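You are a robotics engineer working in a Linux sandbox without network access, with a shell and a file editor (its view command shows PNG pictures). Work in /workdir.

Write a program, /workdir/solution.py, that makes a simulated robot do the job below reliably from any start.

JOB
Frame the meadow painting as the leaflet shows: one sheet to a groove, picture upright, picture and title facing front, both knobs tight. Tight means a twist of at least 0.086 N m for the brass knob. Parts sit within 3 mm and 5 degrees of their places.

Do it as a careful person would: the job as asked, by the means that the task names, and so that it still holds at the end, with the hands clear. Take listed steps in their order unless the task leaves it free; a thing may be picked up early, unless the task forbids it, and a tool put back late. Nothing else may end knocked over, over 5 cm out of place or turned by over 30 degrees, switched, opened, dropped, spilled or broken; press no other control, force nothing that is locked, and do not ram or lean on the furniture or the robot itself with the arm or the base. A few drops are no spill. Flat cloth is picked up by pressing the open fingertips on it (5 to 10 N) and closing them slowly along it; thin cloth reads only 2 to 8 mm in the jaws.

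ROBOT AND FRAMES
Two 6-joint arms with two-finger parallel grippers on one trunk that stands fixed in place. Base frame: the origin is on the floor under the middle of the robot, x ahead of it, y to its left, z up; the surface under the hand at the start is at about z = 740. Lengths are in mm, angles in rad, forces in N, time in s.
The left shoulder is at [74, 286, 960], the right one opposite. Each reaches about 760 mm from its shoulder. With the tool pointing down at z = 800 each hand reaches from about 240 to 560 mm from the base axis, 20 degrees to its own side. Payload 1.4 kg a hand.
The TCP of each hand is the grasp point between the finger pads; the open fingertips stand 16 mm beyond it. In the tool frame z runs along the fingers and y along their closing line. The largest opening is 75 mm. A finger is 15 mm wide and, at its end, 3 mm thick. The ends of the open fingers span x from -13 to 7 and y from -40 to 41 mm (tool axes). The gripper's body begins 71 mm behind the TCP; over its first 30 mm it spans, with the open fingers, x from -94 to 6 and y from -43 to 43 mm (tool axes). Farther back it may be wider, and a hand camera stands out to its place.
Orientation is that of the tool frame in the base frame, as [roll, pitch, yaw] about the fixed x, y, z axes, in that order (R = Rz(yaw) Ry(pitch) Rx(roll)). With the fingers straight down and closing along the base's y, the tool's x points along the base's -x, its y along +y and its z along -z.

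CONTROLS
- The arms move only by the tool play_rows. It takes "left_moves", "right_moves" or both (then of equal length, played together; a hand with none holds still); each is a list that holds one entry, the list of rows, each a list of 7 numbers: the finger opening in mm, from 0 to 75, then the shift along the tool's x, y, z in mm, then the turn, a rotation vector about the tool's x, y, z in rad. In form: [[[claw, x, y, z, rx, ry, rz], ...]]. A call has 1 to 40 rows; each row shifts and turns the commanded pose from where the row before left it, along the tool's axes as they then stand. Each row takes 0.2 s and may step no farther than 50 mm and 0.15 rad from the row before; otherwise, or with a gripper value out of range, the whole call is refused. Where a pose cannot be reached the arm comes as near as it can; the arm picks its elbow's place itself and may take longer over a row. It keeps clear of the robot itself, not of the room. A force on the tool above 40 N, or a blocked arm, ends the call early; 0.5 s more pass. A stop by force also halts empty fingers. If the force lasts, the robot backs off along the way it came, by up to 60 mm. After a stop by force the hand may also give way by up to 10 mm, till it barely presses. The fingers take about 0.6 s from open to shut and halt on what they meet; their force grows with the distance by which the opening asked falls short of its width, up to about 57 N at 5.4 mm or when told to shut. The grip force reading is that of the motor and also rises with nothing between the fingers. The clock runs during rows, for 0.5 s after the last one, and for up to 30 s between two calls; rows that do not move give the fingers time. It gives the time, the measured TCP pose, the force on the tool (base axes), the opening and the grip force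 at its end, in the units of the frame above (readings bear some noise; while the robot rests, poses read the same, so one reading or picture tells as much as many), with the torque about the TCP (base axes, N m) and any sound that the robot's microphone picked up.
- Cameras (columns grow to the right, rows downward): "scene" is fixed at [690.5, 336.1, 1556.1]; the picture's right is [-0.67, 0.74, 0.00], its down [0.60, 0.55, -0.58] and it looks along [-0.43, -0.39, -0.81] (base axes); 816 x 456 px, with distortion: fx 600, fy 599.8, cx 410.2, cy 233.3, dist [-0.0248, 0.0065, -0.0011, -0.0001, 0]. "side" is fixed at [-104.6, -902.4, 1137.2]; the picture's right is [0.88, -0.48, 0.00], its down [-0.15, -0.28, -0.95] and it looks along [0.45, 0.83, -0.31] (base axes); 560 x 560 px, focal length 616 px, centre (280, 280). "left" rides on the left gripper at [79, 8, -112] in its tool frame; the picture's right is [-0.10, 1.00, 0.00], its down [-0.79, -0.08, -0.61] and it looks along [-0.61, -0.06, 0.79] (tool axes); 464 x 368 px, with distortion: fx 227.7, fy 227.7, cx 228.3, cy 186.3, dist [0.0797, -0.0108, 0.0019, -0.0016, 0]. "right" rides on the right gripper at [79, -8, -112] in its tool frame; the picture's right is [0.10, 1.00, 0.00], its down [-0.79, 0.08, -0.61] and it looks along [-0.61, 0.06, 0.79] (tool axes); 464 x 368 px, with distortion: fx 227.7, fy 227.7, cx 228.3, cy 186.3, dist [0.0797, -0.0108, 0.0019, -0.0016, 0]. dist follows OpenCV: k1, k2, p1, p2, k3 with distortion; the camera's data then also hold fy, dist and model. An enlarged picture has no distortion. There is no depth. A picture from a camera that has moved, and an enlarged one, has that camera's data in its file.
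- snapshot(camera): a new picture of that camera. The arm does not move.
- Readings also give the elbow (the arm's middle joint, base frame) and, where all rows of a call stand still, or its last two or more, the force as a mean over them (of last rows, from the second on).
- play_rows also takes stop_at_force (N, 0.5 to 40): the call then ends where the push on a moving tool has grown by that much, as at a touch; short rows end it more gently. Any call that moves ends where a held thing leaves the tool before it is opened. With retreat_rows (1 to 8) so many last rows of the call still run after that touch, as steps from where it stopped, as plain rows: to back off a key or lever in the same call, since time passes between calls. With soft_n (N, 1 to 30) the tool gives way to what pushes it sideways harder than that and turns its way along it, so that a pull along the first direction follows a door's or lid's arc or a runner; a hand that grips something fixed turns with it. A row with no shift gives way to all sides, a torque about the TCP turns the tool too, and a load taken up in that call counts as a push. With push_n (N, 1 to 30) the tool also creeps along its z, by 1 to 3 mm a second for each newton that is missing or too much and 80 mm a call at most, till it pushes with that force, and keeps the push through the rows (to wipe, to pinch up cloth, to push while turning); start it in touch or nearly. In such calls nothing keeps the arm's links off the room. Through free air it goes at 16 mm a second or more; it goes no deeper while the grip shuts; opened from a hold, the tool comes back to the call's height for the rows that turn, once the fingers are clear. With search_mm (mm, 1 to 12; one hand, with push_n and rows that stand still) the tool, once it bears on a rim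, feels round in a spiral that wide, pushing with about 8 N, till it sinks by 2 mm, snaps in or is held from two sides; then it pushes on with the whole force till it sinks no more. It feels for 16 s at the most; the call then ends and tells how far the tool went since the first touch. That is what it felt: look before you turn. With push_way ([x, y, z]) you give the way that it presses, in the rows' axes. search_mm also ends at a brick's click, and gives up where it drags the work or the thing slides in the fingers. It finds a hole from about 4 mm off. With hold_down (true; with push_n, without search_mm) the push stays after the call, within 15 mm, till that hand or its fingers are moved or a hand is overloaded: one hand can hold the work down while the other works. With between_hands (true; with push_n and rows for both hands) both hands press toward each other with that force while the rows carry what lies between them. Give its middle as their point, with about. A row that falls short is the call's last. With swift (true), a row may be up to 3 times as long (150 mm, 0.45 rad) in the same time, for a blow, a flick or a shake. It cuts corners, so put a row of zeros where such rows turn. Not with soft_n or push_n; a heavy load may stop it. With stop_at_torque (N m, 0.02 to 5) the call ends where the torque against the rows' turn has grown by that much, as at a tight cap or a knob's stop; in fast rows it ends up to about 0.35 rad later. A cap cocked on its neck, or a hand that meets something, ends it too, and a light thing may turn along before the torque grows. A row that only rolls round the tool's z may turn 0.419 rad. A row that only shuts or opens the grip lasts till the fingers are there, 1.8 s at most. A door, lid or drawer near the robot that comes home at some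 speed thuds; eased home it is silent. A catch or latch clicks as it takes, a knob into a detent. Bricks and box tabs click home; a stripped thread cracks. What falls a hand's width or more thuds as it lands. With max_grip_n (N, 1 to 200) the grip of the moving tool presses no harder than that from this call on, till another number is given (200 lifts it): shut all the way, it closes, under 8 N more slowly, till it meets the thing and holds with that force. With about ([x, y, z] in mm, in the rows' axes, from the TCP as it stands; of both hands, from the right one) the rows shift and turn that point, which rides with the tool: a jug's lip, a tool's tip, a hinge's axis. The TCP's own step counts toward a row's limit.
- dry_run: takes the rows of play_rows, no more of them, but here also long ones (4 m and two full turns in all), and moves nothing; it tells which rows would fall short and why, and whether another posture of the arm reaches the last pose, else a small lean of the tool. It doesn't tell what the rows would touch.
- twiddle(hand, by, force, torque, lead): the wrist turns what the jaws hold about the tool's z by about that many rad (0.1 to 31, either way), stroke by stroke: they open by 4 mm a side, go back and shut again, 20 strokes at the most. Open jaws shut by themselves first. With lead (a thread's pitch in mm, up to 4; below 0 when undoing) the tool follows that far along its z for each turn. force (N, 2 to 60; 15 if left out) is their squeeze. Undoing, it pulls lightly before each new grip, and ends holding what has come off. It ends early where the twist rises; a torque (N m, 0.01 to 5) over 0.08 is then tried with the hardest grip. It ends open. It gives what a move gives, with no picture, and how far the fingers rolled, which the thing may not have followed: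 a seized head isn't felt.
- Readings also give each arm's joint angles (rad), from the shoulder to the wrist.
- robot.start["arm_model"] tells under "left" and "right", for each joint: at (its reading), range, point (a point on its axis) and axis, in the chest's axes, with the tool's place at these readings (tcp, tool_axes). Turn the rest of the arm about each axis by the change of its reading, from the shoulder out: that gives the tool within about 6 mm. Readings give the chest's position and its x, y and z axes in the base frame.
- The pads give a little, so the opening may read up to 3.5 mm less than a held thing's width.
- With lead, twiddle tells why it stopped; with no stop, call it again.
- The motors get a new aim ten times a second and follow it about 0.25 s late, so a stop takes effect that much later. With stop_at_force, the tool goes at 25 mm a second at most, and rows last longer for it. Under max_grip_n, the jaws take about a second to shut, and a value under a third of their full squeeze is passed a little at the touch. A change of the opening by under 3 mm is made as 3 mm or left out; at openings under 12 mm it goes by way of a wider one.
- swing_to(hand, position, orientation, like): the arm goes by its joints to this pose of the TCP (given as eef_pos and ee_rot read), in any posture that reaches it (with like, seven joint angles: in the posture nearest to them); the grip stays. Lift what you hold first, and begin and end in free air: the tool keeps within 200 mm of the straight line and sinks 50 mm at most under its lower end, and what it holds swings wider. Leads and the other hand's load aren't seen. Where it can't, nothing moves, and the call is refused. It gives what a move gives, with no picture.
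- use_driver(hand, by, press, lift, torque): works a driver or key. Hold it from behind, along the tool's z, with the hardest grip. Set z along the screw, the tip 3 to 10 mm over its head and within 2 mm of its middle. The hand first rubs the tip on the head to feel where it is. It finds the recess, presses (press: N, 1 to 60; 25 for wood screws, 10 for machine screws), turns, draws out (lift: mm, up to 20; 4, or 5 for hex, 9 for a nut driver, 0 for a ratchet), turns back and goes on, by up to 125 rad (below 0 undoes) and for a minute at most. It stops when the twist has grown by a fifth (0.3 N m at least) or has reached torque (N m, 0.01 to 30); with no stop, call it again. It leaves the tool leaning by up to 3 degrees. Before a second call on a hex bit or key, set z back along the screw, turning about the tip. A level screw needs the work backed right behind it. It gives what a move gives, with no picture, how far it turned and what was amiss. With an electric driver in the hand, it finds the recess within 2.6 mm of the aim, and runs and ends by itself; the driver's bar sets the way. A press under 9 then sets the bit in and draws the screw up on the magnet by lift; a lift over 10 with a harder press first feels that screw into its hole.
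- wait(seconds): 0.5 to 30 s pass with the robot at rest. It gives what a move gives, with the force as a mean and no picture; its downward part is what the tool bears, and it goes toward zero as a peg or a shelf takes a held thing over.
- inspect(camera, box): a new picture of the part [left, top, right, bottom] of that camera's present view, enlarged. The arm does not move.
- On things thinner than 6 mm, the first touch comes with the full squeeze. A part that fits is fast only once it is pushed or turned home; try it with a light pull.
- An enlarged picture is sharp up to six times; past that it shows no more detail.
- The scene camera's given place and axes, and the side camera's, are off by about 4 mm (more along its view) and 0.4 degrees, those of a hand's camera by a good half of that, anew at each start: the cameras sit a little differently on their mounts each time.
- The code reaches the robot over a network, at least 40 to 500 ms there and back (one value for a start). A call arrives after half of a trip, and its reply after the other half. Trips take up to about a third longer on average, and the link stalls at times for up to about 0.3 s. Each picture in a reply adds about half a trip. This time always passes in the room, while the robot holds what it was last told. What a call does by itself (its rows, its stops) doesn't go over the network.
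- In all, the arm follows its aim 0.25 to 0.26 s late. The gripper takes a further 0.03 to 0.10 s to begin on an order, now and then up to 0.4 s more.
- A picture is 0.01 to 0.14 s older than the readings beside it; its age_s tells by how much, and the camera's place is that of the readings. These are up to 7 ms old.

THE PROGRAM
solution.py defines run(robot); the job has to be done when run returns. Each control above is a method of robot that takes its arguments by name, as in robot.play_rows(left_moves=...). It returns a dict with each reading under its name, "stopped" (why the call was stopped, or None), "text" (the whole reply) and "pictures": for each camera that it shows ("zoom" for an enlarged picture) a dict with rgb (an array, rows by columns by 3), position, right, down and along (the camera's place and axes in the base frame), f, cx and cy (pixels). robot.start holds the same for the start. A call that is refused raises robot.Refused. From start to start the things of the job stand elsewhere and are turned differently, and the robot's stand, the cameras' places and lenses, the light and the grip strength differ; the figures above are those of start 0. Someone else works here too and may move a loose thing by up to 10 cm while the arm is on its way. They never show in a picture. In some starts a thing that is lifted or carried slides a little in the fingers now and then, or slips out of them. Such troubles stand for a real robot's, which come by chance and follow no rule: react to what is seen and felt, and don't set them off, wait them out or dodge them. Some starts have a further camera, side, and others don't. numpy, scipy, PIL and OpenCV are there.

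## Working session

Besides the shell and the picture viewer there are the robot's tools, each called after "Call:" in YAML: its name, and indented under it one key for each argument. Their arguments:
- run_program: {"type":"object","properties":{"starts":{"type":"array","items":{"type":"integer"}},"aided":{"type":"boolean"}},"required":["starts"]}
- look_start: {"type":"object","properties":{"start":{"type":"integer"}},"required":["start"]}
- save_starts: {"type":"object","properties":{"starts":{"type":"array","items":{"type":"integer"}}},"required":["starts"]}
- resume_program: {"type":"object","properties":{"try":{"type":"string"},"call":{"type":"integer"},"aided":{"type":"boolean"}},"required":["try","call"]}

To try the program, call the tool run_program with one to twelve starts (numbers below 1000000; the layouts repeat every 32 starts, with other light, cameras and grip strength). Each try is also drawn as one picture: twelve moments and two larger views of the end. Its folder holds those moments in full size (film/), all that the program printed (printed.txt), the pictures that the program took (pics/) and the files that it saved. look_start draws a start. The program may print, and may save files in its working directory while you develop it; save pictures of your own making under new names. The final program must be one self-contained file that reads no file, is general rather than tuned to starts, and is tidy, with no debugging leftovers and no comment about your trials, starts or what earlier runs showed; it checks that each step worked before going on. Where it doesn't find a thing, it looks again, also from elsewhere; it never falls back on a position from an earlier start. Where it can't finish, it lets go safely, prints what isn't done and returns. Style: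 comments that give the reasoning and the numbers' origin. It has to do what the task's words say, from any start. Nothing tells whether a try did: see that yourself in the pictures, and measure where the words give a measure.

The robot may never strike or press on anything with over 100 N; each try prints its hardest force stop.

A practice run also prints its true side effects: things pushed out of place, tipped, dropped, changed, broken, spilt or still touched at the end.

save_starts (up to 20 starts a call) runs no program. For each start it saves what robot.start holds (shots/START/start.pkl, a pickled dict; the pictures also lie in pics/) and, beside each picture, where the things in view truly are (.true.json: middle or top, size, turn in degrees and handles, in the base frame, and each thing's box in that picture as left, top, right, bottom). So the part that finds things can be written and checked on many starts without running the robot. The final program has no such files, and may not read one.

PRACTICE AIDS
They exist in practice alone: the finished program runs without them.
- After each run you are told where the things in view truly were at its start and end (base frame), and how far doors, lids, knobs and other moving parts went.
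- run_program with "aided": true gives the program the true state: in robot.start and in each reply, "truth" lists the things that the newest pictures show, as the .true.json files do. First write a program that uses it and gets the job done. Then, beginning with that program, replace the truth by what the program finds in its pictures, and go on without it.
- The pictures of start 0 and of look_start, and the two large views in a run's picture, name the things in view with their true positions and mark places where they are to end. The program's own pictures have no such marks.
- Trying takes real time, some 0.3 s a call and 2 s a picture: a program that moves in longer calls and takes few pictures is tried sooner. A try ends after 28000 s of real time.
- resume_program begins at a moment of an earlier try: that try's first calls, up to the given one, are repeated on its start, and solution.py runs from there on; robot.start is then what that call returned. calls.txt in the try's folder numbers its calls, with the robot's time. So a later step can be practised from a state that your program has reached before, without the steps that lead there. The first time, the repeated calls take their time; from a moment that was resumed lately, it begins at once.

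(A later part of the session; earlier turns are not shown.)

```bash
cd /workdir && cat dev/src/h_find.py dev/src/z_run.py
```

```text
# ---------------------------------------------------------------------------
# Finding the things
# ---------------------------------------------------------------------------

LARGE = {"board": BOARD_Z, "foot": FOOT_Z, "rack": RACK_Z, "leaflet": TABLE_Z}
TILE = 125.0  # half the width of a patch that is searched at a time; more than anyone moves a thing
TILES = [np.array([x, y, TABLE_Z]) for y in range(-575, 576, 230) for x in (290, 520)]  # all that the hands reach


def square(middle, reach):
    return middle + reach * np.array([(x, y, 0) for x in (-1, 0, 1) for y in (-1, 0, 1)])


class Seeker(Worker):

    def explore(self):
        """Find all things, and the flaws of the arms."""
        for name, (base, pose) in STORED.items():
            self.put(name, pose, base)
        for _ in range(2):  # first to get the hands out of the way, then with a free view
            pictures = [self.picture(camera) for camera in self.fixed]
            for name in LARGE:
                guesses = np.concatenate([self.guesses(name, middle + 60 * X, TILE) for middle in TILES])
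                self.put(name, scan(pictures, self.assembly(name), guesses, 14)[0].astype(float))
            for arm in self.arms.values():
                self.park(arm)
        self.survey()
        for name in (*LARGE, "bottom rail", "title block"):
            self.locate(name)

    def assembly(self, name):
        """A thing with all that stands on it, as one body."""
        if not self.things(name):
            return SHAPES[name]
        whole = Shape().join(SHAPES[name], np.eye(4))
        for part in self.things(name):
            whole = whole if part == "clear pane" else whole.join(SHAPES[part], self.poses[part])
        return whole

    def berths(self, name):
        """The places that are made for a part, each as holder and pose."""
        found = [("foot", SEATS[name])] + [STORED.get(name) or SLOTS[name]]
        found += [(holder, pose @ FLIP) for holder, pose in found if name not in SHEETS + KNOBS]
        return [(holder, pose) for holder, pose in found if holder in self.holder]

    def guesses(self, name, middle, reach):
        """Poses in which a thing may lie within reach of that place, 14 mm apart for a large one and else 5 mm."""
        if name in LARGE:
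            # These stand upright and face the robot, more or less.
            step, lying_poses, turns = 14, shift(z=LARGE[name] - TABLE_Z)[None], np.arange(-42, 43, 6)
        else:
            step, lying_poses, turns = 5, rests(SHAPES[name]), np.arange(0, 360, 10)
        offsets = np.arange(-reach, reach + 1, step)
        spots = np.array([(middle[0] + x, middle[1] + y, TABLE_Z) for x in offsets for y in offsets])
        for base in [base for base in ("board", "foot", "rack") if base in self.holder and name not in LARGE]:
            spots[SHAPES[base].gap(carry(inv(self.pose(base)), spots + 5 * Z)) < 0, 2] = LARGE[base]
        poses = np.tile((frame(rot(turns[:, None] * DEG * Z))[:, None] @ lying_poses).astype(np.float32), (len(spots), 1, 1, 1, 1))
        poses[..., :3, 3] += spots[:, None, None]
        berths = [] if name in LARGE else [self.pose(holder) @ pose for holder, pose in self.berths(name)]
        near = [pose for pose in berths if np.abs(pose[:2, 3] - middle[:2]).max() < reach + 20]
        return np.r_[poses.reshape(-1, 4, 4), np.reshape(near, (-1, 4, 4)).astype(np.float32)]

    def overview(self):
        """Clear the fixed cameras' view, and set their poses right by the large things."""
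        for arm in self.arms.values():
            self.park(arm)
        names = [name for base in LARGE if base in self.holder for name in self.family(base)]
        for camera in self.fixed:
            view = self.view(camera, self.picture(camera), names)
            fit = Fit({**self.all_poses(), camera: np.eye(4)}, {camera: spread(8, 0.5)}, [view]).solve()
            self.lenses[camera].pose = rigid(view.picture.pose @ fit[camera])

    def free_watch(self, points, anew=False):
        """Take the nearer free hand to where its camera shows most of the points; that hand, or None.

        With `anew`, a view that differs from the present one is preferred.
        """
        target, poses = points.mean(axis=0), self.all_poses()

        def cost(lens):
            sight, old = (unit(target - each.pose[:3, 3]) for each in (lens, self.lens(arm.hand)))
            hidden = ~lens.shows(carry(inv(lens.pose), points) * (1.1, 1.1, 1))
            for shape, chain in self.view(arm.hand, lens, [], [lens.pose]).screens:
                to_body = inv(place(poses, chain))
                hidden |= shape.hides(carry(to_body, points), carry(to_body, lens.pose[:3, 3]))
            # Steep views show no heights, flat ones no holes.
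            return 3 * hidden.mean() + abs(sight[2] + 0.65) - anew * min(2 * np.linalg.norm(sight - old), 1)

        for arm in sorted(self.arms.values(), key=lambda arm: np.linalg.norm(arm.points[0] - target)):
            if not self.things(arm.hand) and (self.watch(arm, target, cost)
                                              or self.park(self.other(arm)) and self.watch(arm, target, cost)):
                return arm.hand
        return None

    def suspects(self, name, middle, by_hand):
        """Likeness and pose of the best matches in one patch, as the fixed cameras show it or a hand's camera."""
        shape, patch = self.assembly(name), square(middle, TILE)
        cameras = [self.free_watch(patch)] if by_hand else self.fixed
        pictures = [self.picture(camera, square(middle, TILE + np.ptp(shape.corners, axis=0).max() / 2)) for camera in cameras
                    if camera and self.lens(camera).shows(carry(inv(self.lens(camera).pose), patch)).any()]
        for picture in pictures:
            self.explain(picture)
        found = scan(pictures, shape, self.guesses(name, middle, TILE), 14 if name in LARGE else 5, 6) if pictures else []
        # Among the many edges of the floor or a hand anything fits somehow, but no better than it does beside.
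        beside = frame(np.tile(np.eye(3), (9, 1, 1)), square(np.zeros(3), 22))
        values = [np.mean([likeness(picture, shape, beside @ pose, 1) for picture in pictures], axis=0) for pose in found]
        return [(value[4] - np.median(value), pose) for value, pose in zip(values, found) if self.room_for(name, pose)]

    def explain(self, picture):
        """Strike out the edges of the things that are not sought, and all that is printed on them."""
        names = [name for name in self.known() if not self.lost & set(self.chain(name))]
        view = View(picture, [picture.pose], {name: (SHAPES[name], self.chain(name)) for name in names})
        if names:
            view.trace(self.poses, 2)
            picture.explained[tuple(picture.pixels(view.seen).round().astype(int).T[::-1])] = 1
        for name in {*SHEETS, "leaflet"} & {*names}:
            corners = carry(inv(picture.pose) @ self.pose(name), SHAPES[name].corners)
            if corners[:, 2].min() > 30:
                cv2.fillConvexPoly(picture.explained, cv2.convexHull(picture.pixels(corners).astype(np.int32)), 1)
        picture.explained = cv2.dilate(picture.explained, np.ones((5, 5)))

    def room_for(self, name, pose):
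        """Whether most of a thing at that pose would be outside of all others."""
        beads = carry(pose, BEADS[name])
        gaps = [SHAPES[thing].gap(carry(inv(self.pose(thing)), beads)) for thing in self.known() if name not in self.chain(thing)]
        return np.mean(np.min(gaps, axis=0) < -1) < 0.4

    def confirm(self, name, pose):
        """Look closely at a suspect from two sides. If it is there, it is put on the bench in the pose that fits best."""
        shape, rivals = self.assembly(name), None
        focus = carry(pose, shape.corners)
        middle = focus.mean(axis=0)
        self.put(name, pose.astype(float))
        for anew in (False, True):
            hand = self.free_watch(focus[::len(focus) // 24 + 1], anew)
            if hand is None:
                return False
            picture = self.picture(hand, np.r_[focus + 20, focus - 20])
            if rivals is None:
                guesses = np.r_[self.guesses(name, pose[:3, 3] if name in LARGE else middle, 20), [pose]]
                rivals = [(0, guess) for guess in scan([picture], shape, guesses, 14 if name in LARGE else 4, 5)]
                # Which way round a part lies shows only in its small edges, so both ways are tried in full.
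                rivals += [(0, shift(*middle) @ FLIP @ shift(*-middle) @ guess) for _, guess in rivals[:name == "title block"]]
            fits = []
            for score, guess in rivals:
                self.put(name, guess)
                doubts = {name: lying(4, 2) if name in LARGE else spread(3, 5), hand: HAND_DOUBT}
                fit = Fit(self.all_poses(), doubts, [self.view(hand, picture, self.family(name))]).solve()
                fits += [(score + fit.score(), fit)] * bool(fit.sees(*fit.bodies) and self.room_for(name, fit[name]))
            if not fits:
                return False
            rivals = [(score, fit[name]) for score, fit in sorted(fits, key=lambda pair: -pair[0])]
            self.put(name, rivals[0][1])
        self.lost.remove(name)
        for holder, berth in [] if name in LARGE else self.berths(name):
            far, angle = apart(self.pose(holder) @ berth, rivals[0][1])
            if far < 6 and (angle < 6 or name in KNOBS):
                self.put(name, inv(self.pose(holder)) @ rivals[0][1], holder)
        return True

    def locate(self, name):
        """Make sure of a thing's pose. If it is not where it was, seek it nearby and then everywhere."""
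        self.lost.add(name)
        nearby = [np.array([*self.pose(name)[:2, 3], TABLE_Z])] if name in self.holder else []
        if nearby and self.confirm(name, self.pose(name)):
            return
        for by_hand, middles in itertools.product((False, True), (nearby, TILES)):
            if middles and not by_hand:
                self.overview()
            found = [suspect for middle in middles for suspect in self.suspects(name, middle, by_hand)]
            poses = [pose for _, pose in sorted(found, key=lambda suspect: -suspect[0])]
            places = [carry(pose, SHAPES[name].corners).mean(axis=0) for pose in poses]
            poses = [pose for k, pose in enumerate(poses) if not k or cdist(places[k:k + 1], places[:k]).min() > 30]
            if any(self.confirm(name, pose) for pose in poses[:4]):
                return
        raise Trouble(f"the {name} is nowhere to be seen")


def run(robot):
    fitter = Fitter(robot)
    try:
        fitter.work()
    except (Trouble, robot.Refused) as trouble:
        print(f"Not done: {trouble}.")
    for arm in fitter.arms.values():
        fitter.park(arm)
```

```bash
cd /workdir && sed -n 1,270p dev/src/i_job.py
```

```text
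# ---------------------------------------------------------------------------
# Taking, handing over and fitting the parts
# ---------------------------------------------------------------------------

AWAY = shift(z=-BACK_OFF)
# The play of the parts in the frame. An upright has 0.4 mm in its mortise, and tilts at a touch.
PLAY = {**dict.fromkeys(POSTS, spread((0.3, 0.3, 0.15), (0.6, 0.5, 1))), "bottom rail": spread(0.3, 0.2),
        "top rail": spread((1, 1, 0.3), (0.3, 0.5, 0.5))}
# How far from its seat a part may be when it has been let go.
LEEWAY = {**dict.fromkeys(SEATS, spread((1, 1, 1.5), 0.7)), "bottom rail": spread((1.5, 0.5, 1.5), (0.5, 6, 0.7)),
          **dict.fromkeys(SHEETS, spread((0.4, 0.6, 4), (0.7, 0.2, 0.3)))}


def vagueness(information):
    """The doubt in mm that this information leaves about some spots. Their height matters least."""
    return np.sqrt(np.einsum("sii,i->s", np.linalg.inv(information + np.eye(3) / 3 ** 2), [1, 1, 0.25]).mean())


def around(points, reach):
    return np.concatenate([points + corner for corner in itertools.product((-reach, reach), repeat=3)])


class Fitter(Seeker):

    failures = 0  # of the present step

    def hold(self, name):
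        """The present hold on a part, as a list of one grasp."""
        return Grasps(inv(self.poses[name]), self.grasp[name].widths, 0, self.grasp[name].fits)

    def slide(self, name):
        """The doubt about a held part: flat pads let it slide along them and turn about their closing line."""
        hold = inv(self.poses[name])
        turns, zero = hold[:3, :3], np.zeros((3, 3))
        adjoint = np.block([[turns, np.cross(np.eye(3), hold[:3, 3]) @ turns], [zero, turns]])
        return adjoint @ spread((1.5, 0.4, 1.5), (0.3, 1.3, 0.4))

    def loose(self, name):
        """The doubts about a part that is not in a hand, and about what it stands on."""
        holder = self.holder[name]
        if holder is None:
            return {name: lying(2.5, 1) if name == "foot" else spread(2, 2)}
        if name in SHEETS:
            # The fingers set a sheet upright as they shut, so its lean does not matter.
            return {holder: lying(2, 0.6)}
        return {name: PLAY[name] if name in POSTS else lying(2, 2), holder: lying(2, 0.6)}

    def take(self, arm, name, grasp):
        tool, width = grasp.tools[0], grasp.widths[0]
        start = self.pose(name) @ tool
        self.make_way(arm, [start @ AWAY, start, shift(z=LIFT) @ start])
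        self.set_claw(arm, open_width(name, width))
        self.travel(arm, arm.solve(start @ AWAY)[0])
        holder, focus = self.holder[name], around(carry(self.pose(name), SHAPES[name].corners), 20)
        self.look([arm.hand], self.loose(name), focus, self.family(holder) if holder else ())
        self.close_on(arm, name, grasp)
        if name != "foot":
            arm.trail = [shift(z=LIFT) @ arm.pose(arm.goal)]
            self.glide(arm, *arm.trail, stride=5)

    def close_on(self, arm, name, grasp):
        target = self.pose(name) @ grasp.tools[0]
        self.settle(arm, target @ shift(z=-0.8 * BACK_OFF), 1.5, run_up=[target @ AWAY])
        self.settle(arm, target, 1.0, rounds=3)
        pose = self.pose(name)
        self.set_claw(arm, 0, max_grip_n=200)
        if not self.grips(arm, grasp):
            self.lost |= set() if self.holder[name] in HANDS else set(self.loose(name))
            raise Trouble(f"the {arm.hand} hand missed the {name}")
        # The pads centre the part between them and turn its faces their way.
        off = untwist(inv(arm.pose()) @ pose @ grasp.tools[0]) * (1, 0, 1, 0, 1, 0)
        self.put(name, twist(off) @ inv(grasp.tools[0]), arm.hand)
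        self.grasp[name], arm.trail = grasp, []

    def let_go(self, arm, name, holder, room=75):
        pose, width = self.pose(name), self.grasp[name].widths[0]
        self.set_claw(arm, min(open_width(name, width), width + room))
        self.put(name, pose if holder is None else inv(self.pose(holder)) @ pose, holder)
        self.back_off(arm)

    def back_off(self, arm):
        arm.trail, arm.ahead = [arm.pose(arm.goal) @ AWAY], []
        self.glide(arm, *arm.trail, stride=6)

    def hand_over(self, giver, name, grasp, pose):
        taker = self.other(giver)
        self.travel(giver, giver.solve(pose @ inv(self.poses[name]))[0])
        self.set_claw(taker, open_width(name, grasp.widths[0]))
        self.travel(taker, taker.solve(self.pose(name) @ grasp.tools[0] @ AWAY)[0])
        self.look(HANDS, {name: self.slide(name), giver.hand: HAND_DOUBT})
        width = self.grasp[name].widths[0]
        self.close_on(taker, name, grasp)
        self.set_claw(giver, open_width(name, width))
        self.back_off(giver)

    # Fitting -----------------------------------------------------------------

    def site(self, name, side=0):
        """The foot's pose. For what goes on the uprights, it is turned and shifted as their tops are, or one side's."""
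        foot, seat = self.pose("foot"), SEATS[name]
        if not seat[2, 3]:
            return foot
        side = np.sign(seat[1, 3]) or side
        tops = np.array([carry(self.poses[post], (0, 0, seat[2, 3] + DEPTHS[name])) for post in POSTS])
        middle, across = (1 - side, 1 + side) @ tops / 2, np.arctan2(*(tops[1] - tops[0])[:2]) / DEG
        return foot @ level(*middle[:2], 0, -across) @ shift(-FRAME_X, -side * POST_Y)

    def framework(self):
        """The doubts about the foot and the wooden parts on it."""
        for post in set(POSTS) & set(self.things("foot")):
            # Left alone an upright settles, so what was last seen of its tilt only counts in part.
            self.poses[post] = blend(SEATS[post], self.poses[post], 0.6)
        return {"foot": lying(2, 0.7), **{name: PLAY[name] for name in self.things("foot") if name in PLAY}}

    def measure(self, arm, name):
        """Fit the held part and the frame. The free hand looks from new sides till no direction is left in doubt."""
        observer, doubts = self.other(arm), {name: self.slide(name), **self.framework()}
        spots, views, known, fit = carry(self.pose(name), SPOTS[name]), [], np.zeros((1, 3, 3)), None

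        def promise(camera, lens):
            return self.view(camera, lens, list(doubts), [lens.pose]).insight(self.all_poses(), name, spots)

        def shoot(camera):
            picture = self.picture(camera, around(spots, 26))
            # The observer may move on, so each of its pictures has an error of its own.
            eye = [picture.pose, f"picture {len(views)}"] if camera == observer.hand else None
            views.append(self.view(camera, picture, list(doubts), eye))

        for camera in (arm.hand, observer.hand, *self.fixed):
            told = promise(camera, self.lens(camera))
            if np.einsum("sii->s", told).max() > 3:  # a fifth of what a good view tells
                shoot(camera)
                known = known + told
        for _ in range(3):
            # Two good views that are 40 degrees apart leave 0.8 mm.
            if vagueness(known) > (0.55 if self.failures else 0.8) and self.watch(
                    observer, spots.mean(axis=0), lambda lens: 4 * vagueness(known + promise(observer.hand, lens))):
                shoot(observer.hand)
            elif fit:
                break
            if not views:
                raise Trouble(f"no camera can see the {name}")
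            fit = self.match(views, {**doubts, arm.hand: HAND_DOUBT})
            known = sum(view.insight(fit.poses(), name, spots, found=True) for view in views)
        self.believe(fit)

    def tools(self, name, poses, side=0):
        """The tool's poses at which the held part has these poses in the frame of its site."""
        return self.site(name, side) @ np.array(poses) @ inv(self.poses[name])

    def steer(self, arm, name, *poses, side=0, stride=2):
        self.glide(arm, *self.tools(name, poses, side), stride=stride)

    def aim_at(self, arm, name, start, pose, point, side=0, check=None):
        """Come from the start and bring that point of the part to where it is at this pose, as the cameras see it."""
        onward, miss = unit(pose[:3, 3] - start[:3, 3]), np.inf
        for _ in range(4):
            first, last = self.tools(name, [start, pose], side)
            self.settle(arm, last, 0.7, carry(self.poses[name], point), [first])
            if np.linalg.norm(miss) < 2:  # so small a correction needs no new look
                return
            self.measure(arm, name)
            if check:
                check()
            miss = carry(inv(self.site(name, side)) @ self.pose(name), point) - carry(pose, point)
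            if np.linalg.norm(np.cross(miss, onward)) < 0.8 and abs(miss @ onward) < 1.5:
                return

    def lag(self, arm, onward):
        """How far the hand stays short of where it was sent, along a direction in the foot's frame."""
        return (arm.pose(arm.goal) - arm.pose())[:3, 3] @ self.pose("foot")[:3, :3] @ onward

    def above(self, name):
        """Height of a part over its seat."""
        return (inv(self.pose("foot")) @ self.pose(name))[2, 3] - SEATS[name][2, 3]

    def insert(self, arm, name, way):
        """Lower a part with tenons or holes into its seat. Their chamfers catch it from 1.9 mm off."""
        depth, seat = DEPTHS[name], shift(z=SEATS[name][2, 3] - way[-1][2, 3]) @ way[-1]
        self.aim_at(arm, name, shift(z=depth + 10) @ seat, shift(z=depth + 3) @ seat, np.mean(SPOTS[name], axis=0))
        # The arm gives 2 mm for each newton, so going past the rim or the seat only presses lightly.
        self.steer(arm, name, shift(z=depth - 7) @ seat)
        if self.above(name) > depth - 1.7:
            # A knob that has caught its thread would lift the frame, so it takes a look to say that it is not on.
            self.measure(arm, name)
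            if self.above(name) > depth - 1.7:
                raise Trouble(f"the {name} did not go in")
        if name not in KNOBS:
            self.steer(arm, name, shift(z=-4) @ seat, stride=2.5)
            self.measure(arm, name)
            if self.above(name) > 1.7:
                raise Trouble(f"the {name} did not go home")
        self.steer(arm, name, shift(z=-1) @ way[-1])

    def thread(self, arm, name, mouth, gate, width):
        """Get a part in between the uprights, where it has 1 mm of room a side at most.

        Tipped by 5 degrees, it goes in by one corner; that pushes its upright aside to make room for the other. At
        the pose `mouth` the part's leading edge lies along the y of the `gate`, and it goes on against the gate's z.
        """
        def tipped(side, out, height, degrees=5):
            corner = side * width / 2
            return gate @ shift(0, corner + side * out, height) @ turn(X, -degrees * side) @ shift(0, -corner) @ inv(gate) @ mouth

        def corner(side):
            return carry(inv(mouth) @ gate, (0, side * width / 2, 0))

        def advance(pose, side):
            self.steer(arm, name, pose, side=side)
            if self.lag(arm, -gate[:3, 2]) > 3.8:  # friction alone makes up to 2 mm
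                raise Trouble(f"a corner of the {name} met an upright")

        def check(side, depth):
            post = POSTS[side > 0]
            across, _, height = carry(inv(self.pose(post) @ inv(SEATS[post]) @ gate) @ self.pose(name), corner(side))
            if height > -depth or name in SHEETS and abs(across) > GROOVE_PITCH / 2:
                raise Trouble(f"a corner of the {name} missed its way")

        side = max((-1, 1), key=lambda side: arm.room(arm.solve(self.tools(name, [tipped(side, -2.5, 4)])))[0])
        self.steer(arm, name, tipped(side, 0, 12, 0), stride=10)
        self.aim_at(arm, name, tipped(side, -2.5, 11), tipped(side, -2.5, 4), corner(side), side)
        advance(tipped(side, -2.5, -4.5), side)
        self.aim_at(arm, name, tipped(side, 1.5, -3), tipped(side, 1.5, -6), corner(-side), -side, lambda: check(side, 2.5))
        advance(tipped(side, 1.5, -14.5), -side)
        self.steer(arm, name, tipped(side, 1, -20, 1))
        self.measure(arm, name)
        check(side, 10)
        check(-side, 10)

    def fit_sheet(self, arm, name, way):
        mouth = shift(z=DEPTHS[name]) @ SEATS[name]
        self.thread(arm, name, mouth, mouth, SHEET_WIDTH)
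        tips = carry(self.tools(name, way[-1]), [(-6, 0, 16), (6, 0, 16)])[:, 2].min()
        # However the sheet sits in the fingers, their tips stop just above the sheets that are in.
        end = shift(z=FOOT_Z + RAIL_FLOOR + SHEET_HEIGHT + 3.5 - tips) @ way[-1]
        self.steer(arm, name, shift(z=-30) @ mouth, end, stride=7)

    def fit_rail(self, arm, name, way):
        corners = carry(way[1], SHAPES[name].corners)
        lead = corners[corners[:, 0].argmax()]
        gate = shift(FRAME_X - 16, 0, lead[2]) @ turn(Y, -90)
        self.thread(arm, name, shift(FRAME_X - 16 - lead[0]) @ way[1], gate, RAIL_LENGTH)
        self.steer(arm, name, way[1], shift(z=12) @ way[-1], stride=3)
        self.aim_at(arm, name, shift(z=12) @ way[-1], shift(z=5) @ way[-1], (0, 0, -RAIL_TENON))
        self.steer(arm, name, shift(z=-1) @ way[-1])
        self.set_claw(arm, open_width(name, 32))
        # The front finger follows the rail up to where its front face belongs, which pushes the tenon into the slot.
        tool = inv(self.pose("foot")) @ arm.pose()
        tip = min(carry(tool, [(0, side * arm.opening / 2, 16) for side in (-1, 1)]), key=lambda tip: tip[0])
        self.glide(arm, *(self.pose("foot") @ shift(x, 0, 7 - tip[2]) @ tool for x in (2, FRAME_X - 14 - tip[0])), stride=1.5)

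    def fit_part(self, arm, name):
        way = ways(name)[self.fitting(arm, name, self.hold(name))[:, 0].argmax()]
        tools = self.tools(name, way)
        tools = np.r_[tools, tools[-1:] @ AWAY]
        self.make_way(arm, tools)
        self.travel(arm, arm.solve(tools[0])[0])
        arm.ahead = arm.solve(tools)
        self.measure(arm, name)
        (self.fit_sheet if name in SHEETS else self.fit_rail if name == "bottom rail" else self.insert)(arm, name, way)
        self.let_go(arm, name, "foot", 14)
        self.check(name)

    def check(self, name):
        """See how a part sits that should now be in its seat."""
        self.poses[name] = shift(z=THREAD * (name in KNOBS)) @ SEATS[name]
        doubts = {name: None, **self.framework(), name: LEEWAY[name]}
        self.look(list(self.lenses), doubts, around(carry(self.pose(name), SHAPES[name].corners), 12))
```

```bash
cd /workdir && sed -n 271,520p dev/src/i_job.py
```

```text
    def press(self, name):
        """Press a part home with shut fingertips: from 7 mm past its seat, the soft arm does so with about 4 N."""
        pose, seat = self.pose(name), self.pose("foot") @ SEATS[name]
        start, end = shift(z=max(self.above(name), 0) + 10) @ seat, shift(z=-7) @ seat
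        ease, arm, push = self.choose(PRESSES[name], {arm: self.ease(arm, name, [seat, start], PRESSES[name])
                                                      for arm in self.arms.values()})
        if ease <= 0:
            raise Trouble(f"no hand can press the {name} home")
        start, end = start @ push.tools[0], end @ push.tools[0]
        self.make_way(arm, [start @ AWAY, start, end])
        self.set_claw(arm, 0)
        self.travel(arm, arm.solve(start @ AWAY)[0])
        self.look([arm.hand], self.framework())
        start, end = self.pose(name) @ inv(pose) @ np.array([start, end])
        self.settle(arm, start, 1)
        self.glide(arm, end, stride=3)
        self.retreat(arm)
        self.set_claw(arm, 40)
        self.check(name)

    # The knobs ---------------------------------------------------------------

    def knob_gap(self, arm, name):
        """Look at a knob on its stud; how far it stands above the top rail."""
        doubts = {name: spread((0.3, 0.3, 1), (0.5, 0.5, 0)), "foot": lying(2, 0.7)}
        self.look([arm.hand], doubts, carry(self.pose(name), 3 * BEADS[name]), ["top rail"])
        return self.poses[name][2, 3] - self.poses["top rail"][2, 3] - TOP_HEIGHT

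    def screw(self, name):
        """Run a knob down with a grip so light that it slips at the stop; then tighten it with a firmer one."""
        length, arm, grasp = self.stroke(name)
        if length < 40:
            raise Trouble(f"no hand can turn the {name}")
        wide = open_width(name, grasp.widths[0])

        def tool(degrees):
            # Toward the end the fingertips stay up, clear of the rail.
            place_ = shift(*self.poses[name][:2, 3], max(self.poses[name][2, 3] - 0.5, TOP_Z + 2))
            return self.pose("foot") @ place_ @ turn(Z, -degrees) @ grasp.tools[0]

        def swing(start, end):
            self.glide(arm, *map(tool, np.linspace(start, end, int(abs(end - start) / 5) + 1)[1:]))

        def twist_at(grip):
            """Mean torque about the vertical in a short stroke, with this grip or with none."""
            if grip:
                self.set_claw(arm, 0, max_grip_n=grip)
            torques = []
            for start in range(0, 40, 8):
                swing(start, start + 8)
                torques.append(self.reply[arm.hand + "_ft_torque"][2])
            self.set_claw(arm, wide)
            swing(40, 0)
            return np.mean(torques)

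        self.make_way(arm, [tool(0) @ AWAY, *map(tool, range(0, length + 1, 30))])
        self.set_claw(arm, wide)
        self.travel(arm, arm.solve(tool(0) @ AWAY)[0])
        gap = self.knob_gap(arm, name)
        self.settle(arm, tool(0) @ shift(z=-15), 1.2)
        for _ in range(12):
            self.settle(arm, tool(0), 1.2)
            gap = self.knob_gap(arm, name)
            if gap < 0.35:
                break
            self.settle(arm, tool(0), 1.2)
            for _ in range(int(min(gap + 0.2, 1.0) / PITCH * 360 / length) + 1):
                self.set_claw(arm, 0, max_grip_n=12)
                swing(0, length)
                self.set_claw(arm, wide)
                swing(length, 0)
        friction = twist_at(0)
        for grip in (36, 36, 36, 36, 45, 45, 200, 200, 200, 200):
            if twist_at(grip) - friction > 0.14:
                break
            self.knob_gap(arm, name)
            self.settle(arm, tool(0), 1.2)
        else:
            raise Trouble(f"the {name} does not get tight")
        self.back_off(arm)

    # Making ready ------------------------------------------------------------

    def foot_goal(self):
        """The place nearest to the handiest one that the foot can slide to, clear of all things."""
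        foot, others = self.pose("foot"), [name for name in self.known() if self.holder[name] is None and name != "foot"]

        def room(poses):
            beads = carry(poses, BEADS["foot"])
            return np.array([SHAPES[name].gap(carry(inv(self.pose(name)), beads)).min(axis=-1) for name in others])

        goals = [level(x, foot[1, 3] + y, FOOT_Z, angle)
                 for x in range(380, 560, 10) for y in range(-40, 41, 10) for angle in range(-12, 13, 4)]
        need = np.minimum(room(foot[None]) - 1, 14)  # it ends up to 6 mm from where it is sent
        for goal in sorted(goals, key=lambda goal: unhandy(goal) + apart(goal, foot)[0] / 200):
            if (room(np.array([blend(foot, goal, part) for part in (1, 0.8, 0.6, 0.4, 0.2)])) > need).all():
                return goal
        return foot

    def draw_foot(self):
        """Slide the foot to a handier place, lifted just enough to take most of its weight."""
        goal = self.foot_goal()
        if unhandy(self.pose("foot")) < max(unhandy(goal) + 0.5, 1):
            return
        way = [shift(z=2) @ blend(self.pose("foot"), goal, part) for part in (0, 0.25, 0.5, 0.75, 1)]
        eases = {arm: np.minimum(self.taking(arm, "foot"), self.ease(arm, "foot", way, GRASPS["foot"])) for arm in self.arms.values()}
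        ease, arm, grasp = self.choose(GRASPS["foot"], eases)
        if ease <= 0:
            return
        self.take(arm, "foot", grasp)
        hold = inv(self.poses["foot"])
        # Under the foot's weight the hand sags by about 6 mm, and friction holds it back by about as much.
        beyond = shift(*5 * unit(goal[:3, 3] - self.pose("foot")[:3, 3])) @ goal @ hold
        self.glide(arm, shift(z=10) @ arm.pose(arm.goal), shift(z=10) @ beyond, beyond, stride=4)
        self.leave_foot(arm)
        self.look([arm.hand], {"foot": lying(3, 2)})

    def leave_foot(self, arm):
        self.relax(arm)
        self.let_go(arm, "foot", None)
        self.put("foot", level(*self.pose("foot")[:2, 3], FOOT_Z, heading(self.pose("foot"))))

    def fetch_early(self, name):
        """Stand a part at a handier place if it could not be taken well once the frame is up."""
        if self.holder[name] not in HANDS:
            later = self.finished(name).first_hold(name)[0]
            if later > GOOD - 0.15:
                return
            plans = [(*self.stopover(name, arm, GRASPS[name], self.taking(arm, name)), arm) for arm in self.arms.values()]
            ease, hold, _, arm = max(plans, key=lambda plan: plan[0])
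            if ease <= max(later, 0):
                return
            self.take(arm, name, hold)
        arm = self.arms[self.holder[name]]
        ease, _, pose = self.stopover(name, arm, self.hold(name), np.ones(1))
        if ease <= 0:
            raise Trouble(f"there is no place for the {name}")
        self.set_down(arm, name, pose)

    def set_down(self, arm, name, pose):
        tool = pose @ inv(self.poses[name])
        self.make_way(arm, [shift(z=LIFT) @ tool, tool, tool @ AWAY])
        self.travel(arm, arm.solve(shift(z=LIFT) @ tool)[0])
        self.look([arm.hand], {name: self.slide(name)})
        tool = pose @ inv(self.poses[name])
        self.settle(arm, shift(z=5) @ tool, 1)
        self.glide(arm, shift(z=-1.5) @ tool, stride=2)
        self.let_go(arm, name, None)
        self.put(name, pose)

    # The whole job -----------------------------------------------------------

    def seated(self, name):
        """Whether a part was last seen in its place; a knob may still be at the top of its thread."""
        if self.holder[name] != "foot" or name in self.lost:
            return False
        if name in KNOBS:
            return np.linalg.norm(self.poses[name][:3, 3] - SEATS[name][:3, 3]) < THREAD + 2
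        far, angle = np.min([apart(self.poses[name], way) for way in (SEATS[name], SEATS[name] @ FLIP)[:1 + name.endswith("rail")]], axis=0)
        # The top rail goes along with the uprights' tilt.
        return far < (5 if name == "top rail" else 2.2) and angle < 3.5

    def bring(self, name):
        """Get a part into its place, changing the grip on the way as often as it takes."""
        for _ in range(8):
            if self.seated(name):
                return self.screw(name) if name in KNOBS else None
            if self.holder[name] == "foot" and name in PRESSES:
                self.press(name)
            elif self.holder[name] not in HANDS:
                ease, arm, grasp = self.first_hold(name)
                if ease <= 0:
                    raise Trouble(f"there is no way to take the {name}")
                self.take(arm, name, grasp)
            else:
                self.pass_on(self.arms[self.holder[name]], name)
        raise Trouble(f"the {name} does not stay in its place")

    def pass_on(self, arm, name):
        """Fit a held part if that is easy from this hold, else hand it over or set it down."""
        hold = self.hold(name)
        direct = self.fitting(arm, name, hold).max()
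        plans = [(direct + 0.15, functools.partial(self.fit_part, arm, name))]
        for relay in [False] * (name not in SMALL) + [True] * bool(name in RELAYS and hold.fits[0]):
            if max(ease for ease, _ in plans) < GOOD - 0.15 * relay:
                ease, _, grasp, pose = self.meeting(name, arm, hold, np.ones(1), 4, relay)
                plans.append((ease, functools.partial(self.hand_over, arm, name, grasp, pose)))
        if max(ease for ease, _ in plans) < GOOD - 0.15 and name not in RELAYS:
            ease, _, pose = self.stopover(name, arm, hold, np.ones(1))
            plans.append((ease, functools.partial(self.set_down, arm, name, pose)))
        ease, step = max(plans, key=lambda plan: plan[0])
        if ease <= 0:
            raise Trouble(f"there is no way to fit the {name}")
        step()

    def recover(self):
        """After a mishap: get the hands clear, and find what has gone missing."""
        for arm in self.arms.values():
            if self.holder["foot"] == arm.hand:
                self.leave_foot(arm)
            for held in self.things(arm.hand):
                if arm.claw > 0:
                    self.let_go(arm, held, None)
            self.retreat(arm)
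        for name in SHAPES:  # the large things come first
            if name in self.lost:
                self.locate(name)

    def persist(self, step, *arguments, tries=10):
        for self.failures in range(tries):
            try:
                if self.failures:
                    self.recover()
                return step(*arguments)
            except Trouble as trouble:
                print(f"Trouble: {trouble}.")
        raise Trouble(f"{tries} tries at one step have failed")

    def work(self):
        self.explore()
        self.persist(self.draw_foot)
        self.persist(self.fetch_early, "title block")
        for name in SEATS:
            self.persist(self.bring, name)


def unhandy(foot):
    """How far a pose of the foot is from where both hands reach all of the frame; up to 1 is good enough."""
    x, y = foot[:2, 3]
    return max((432 - x) / 14, (x - 432) / 30) + max(abs(y) - 60, 0) / 150 + abs(heading(foot)) / 14
```

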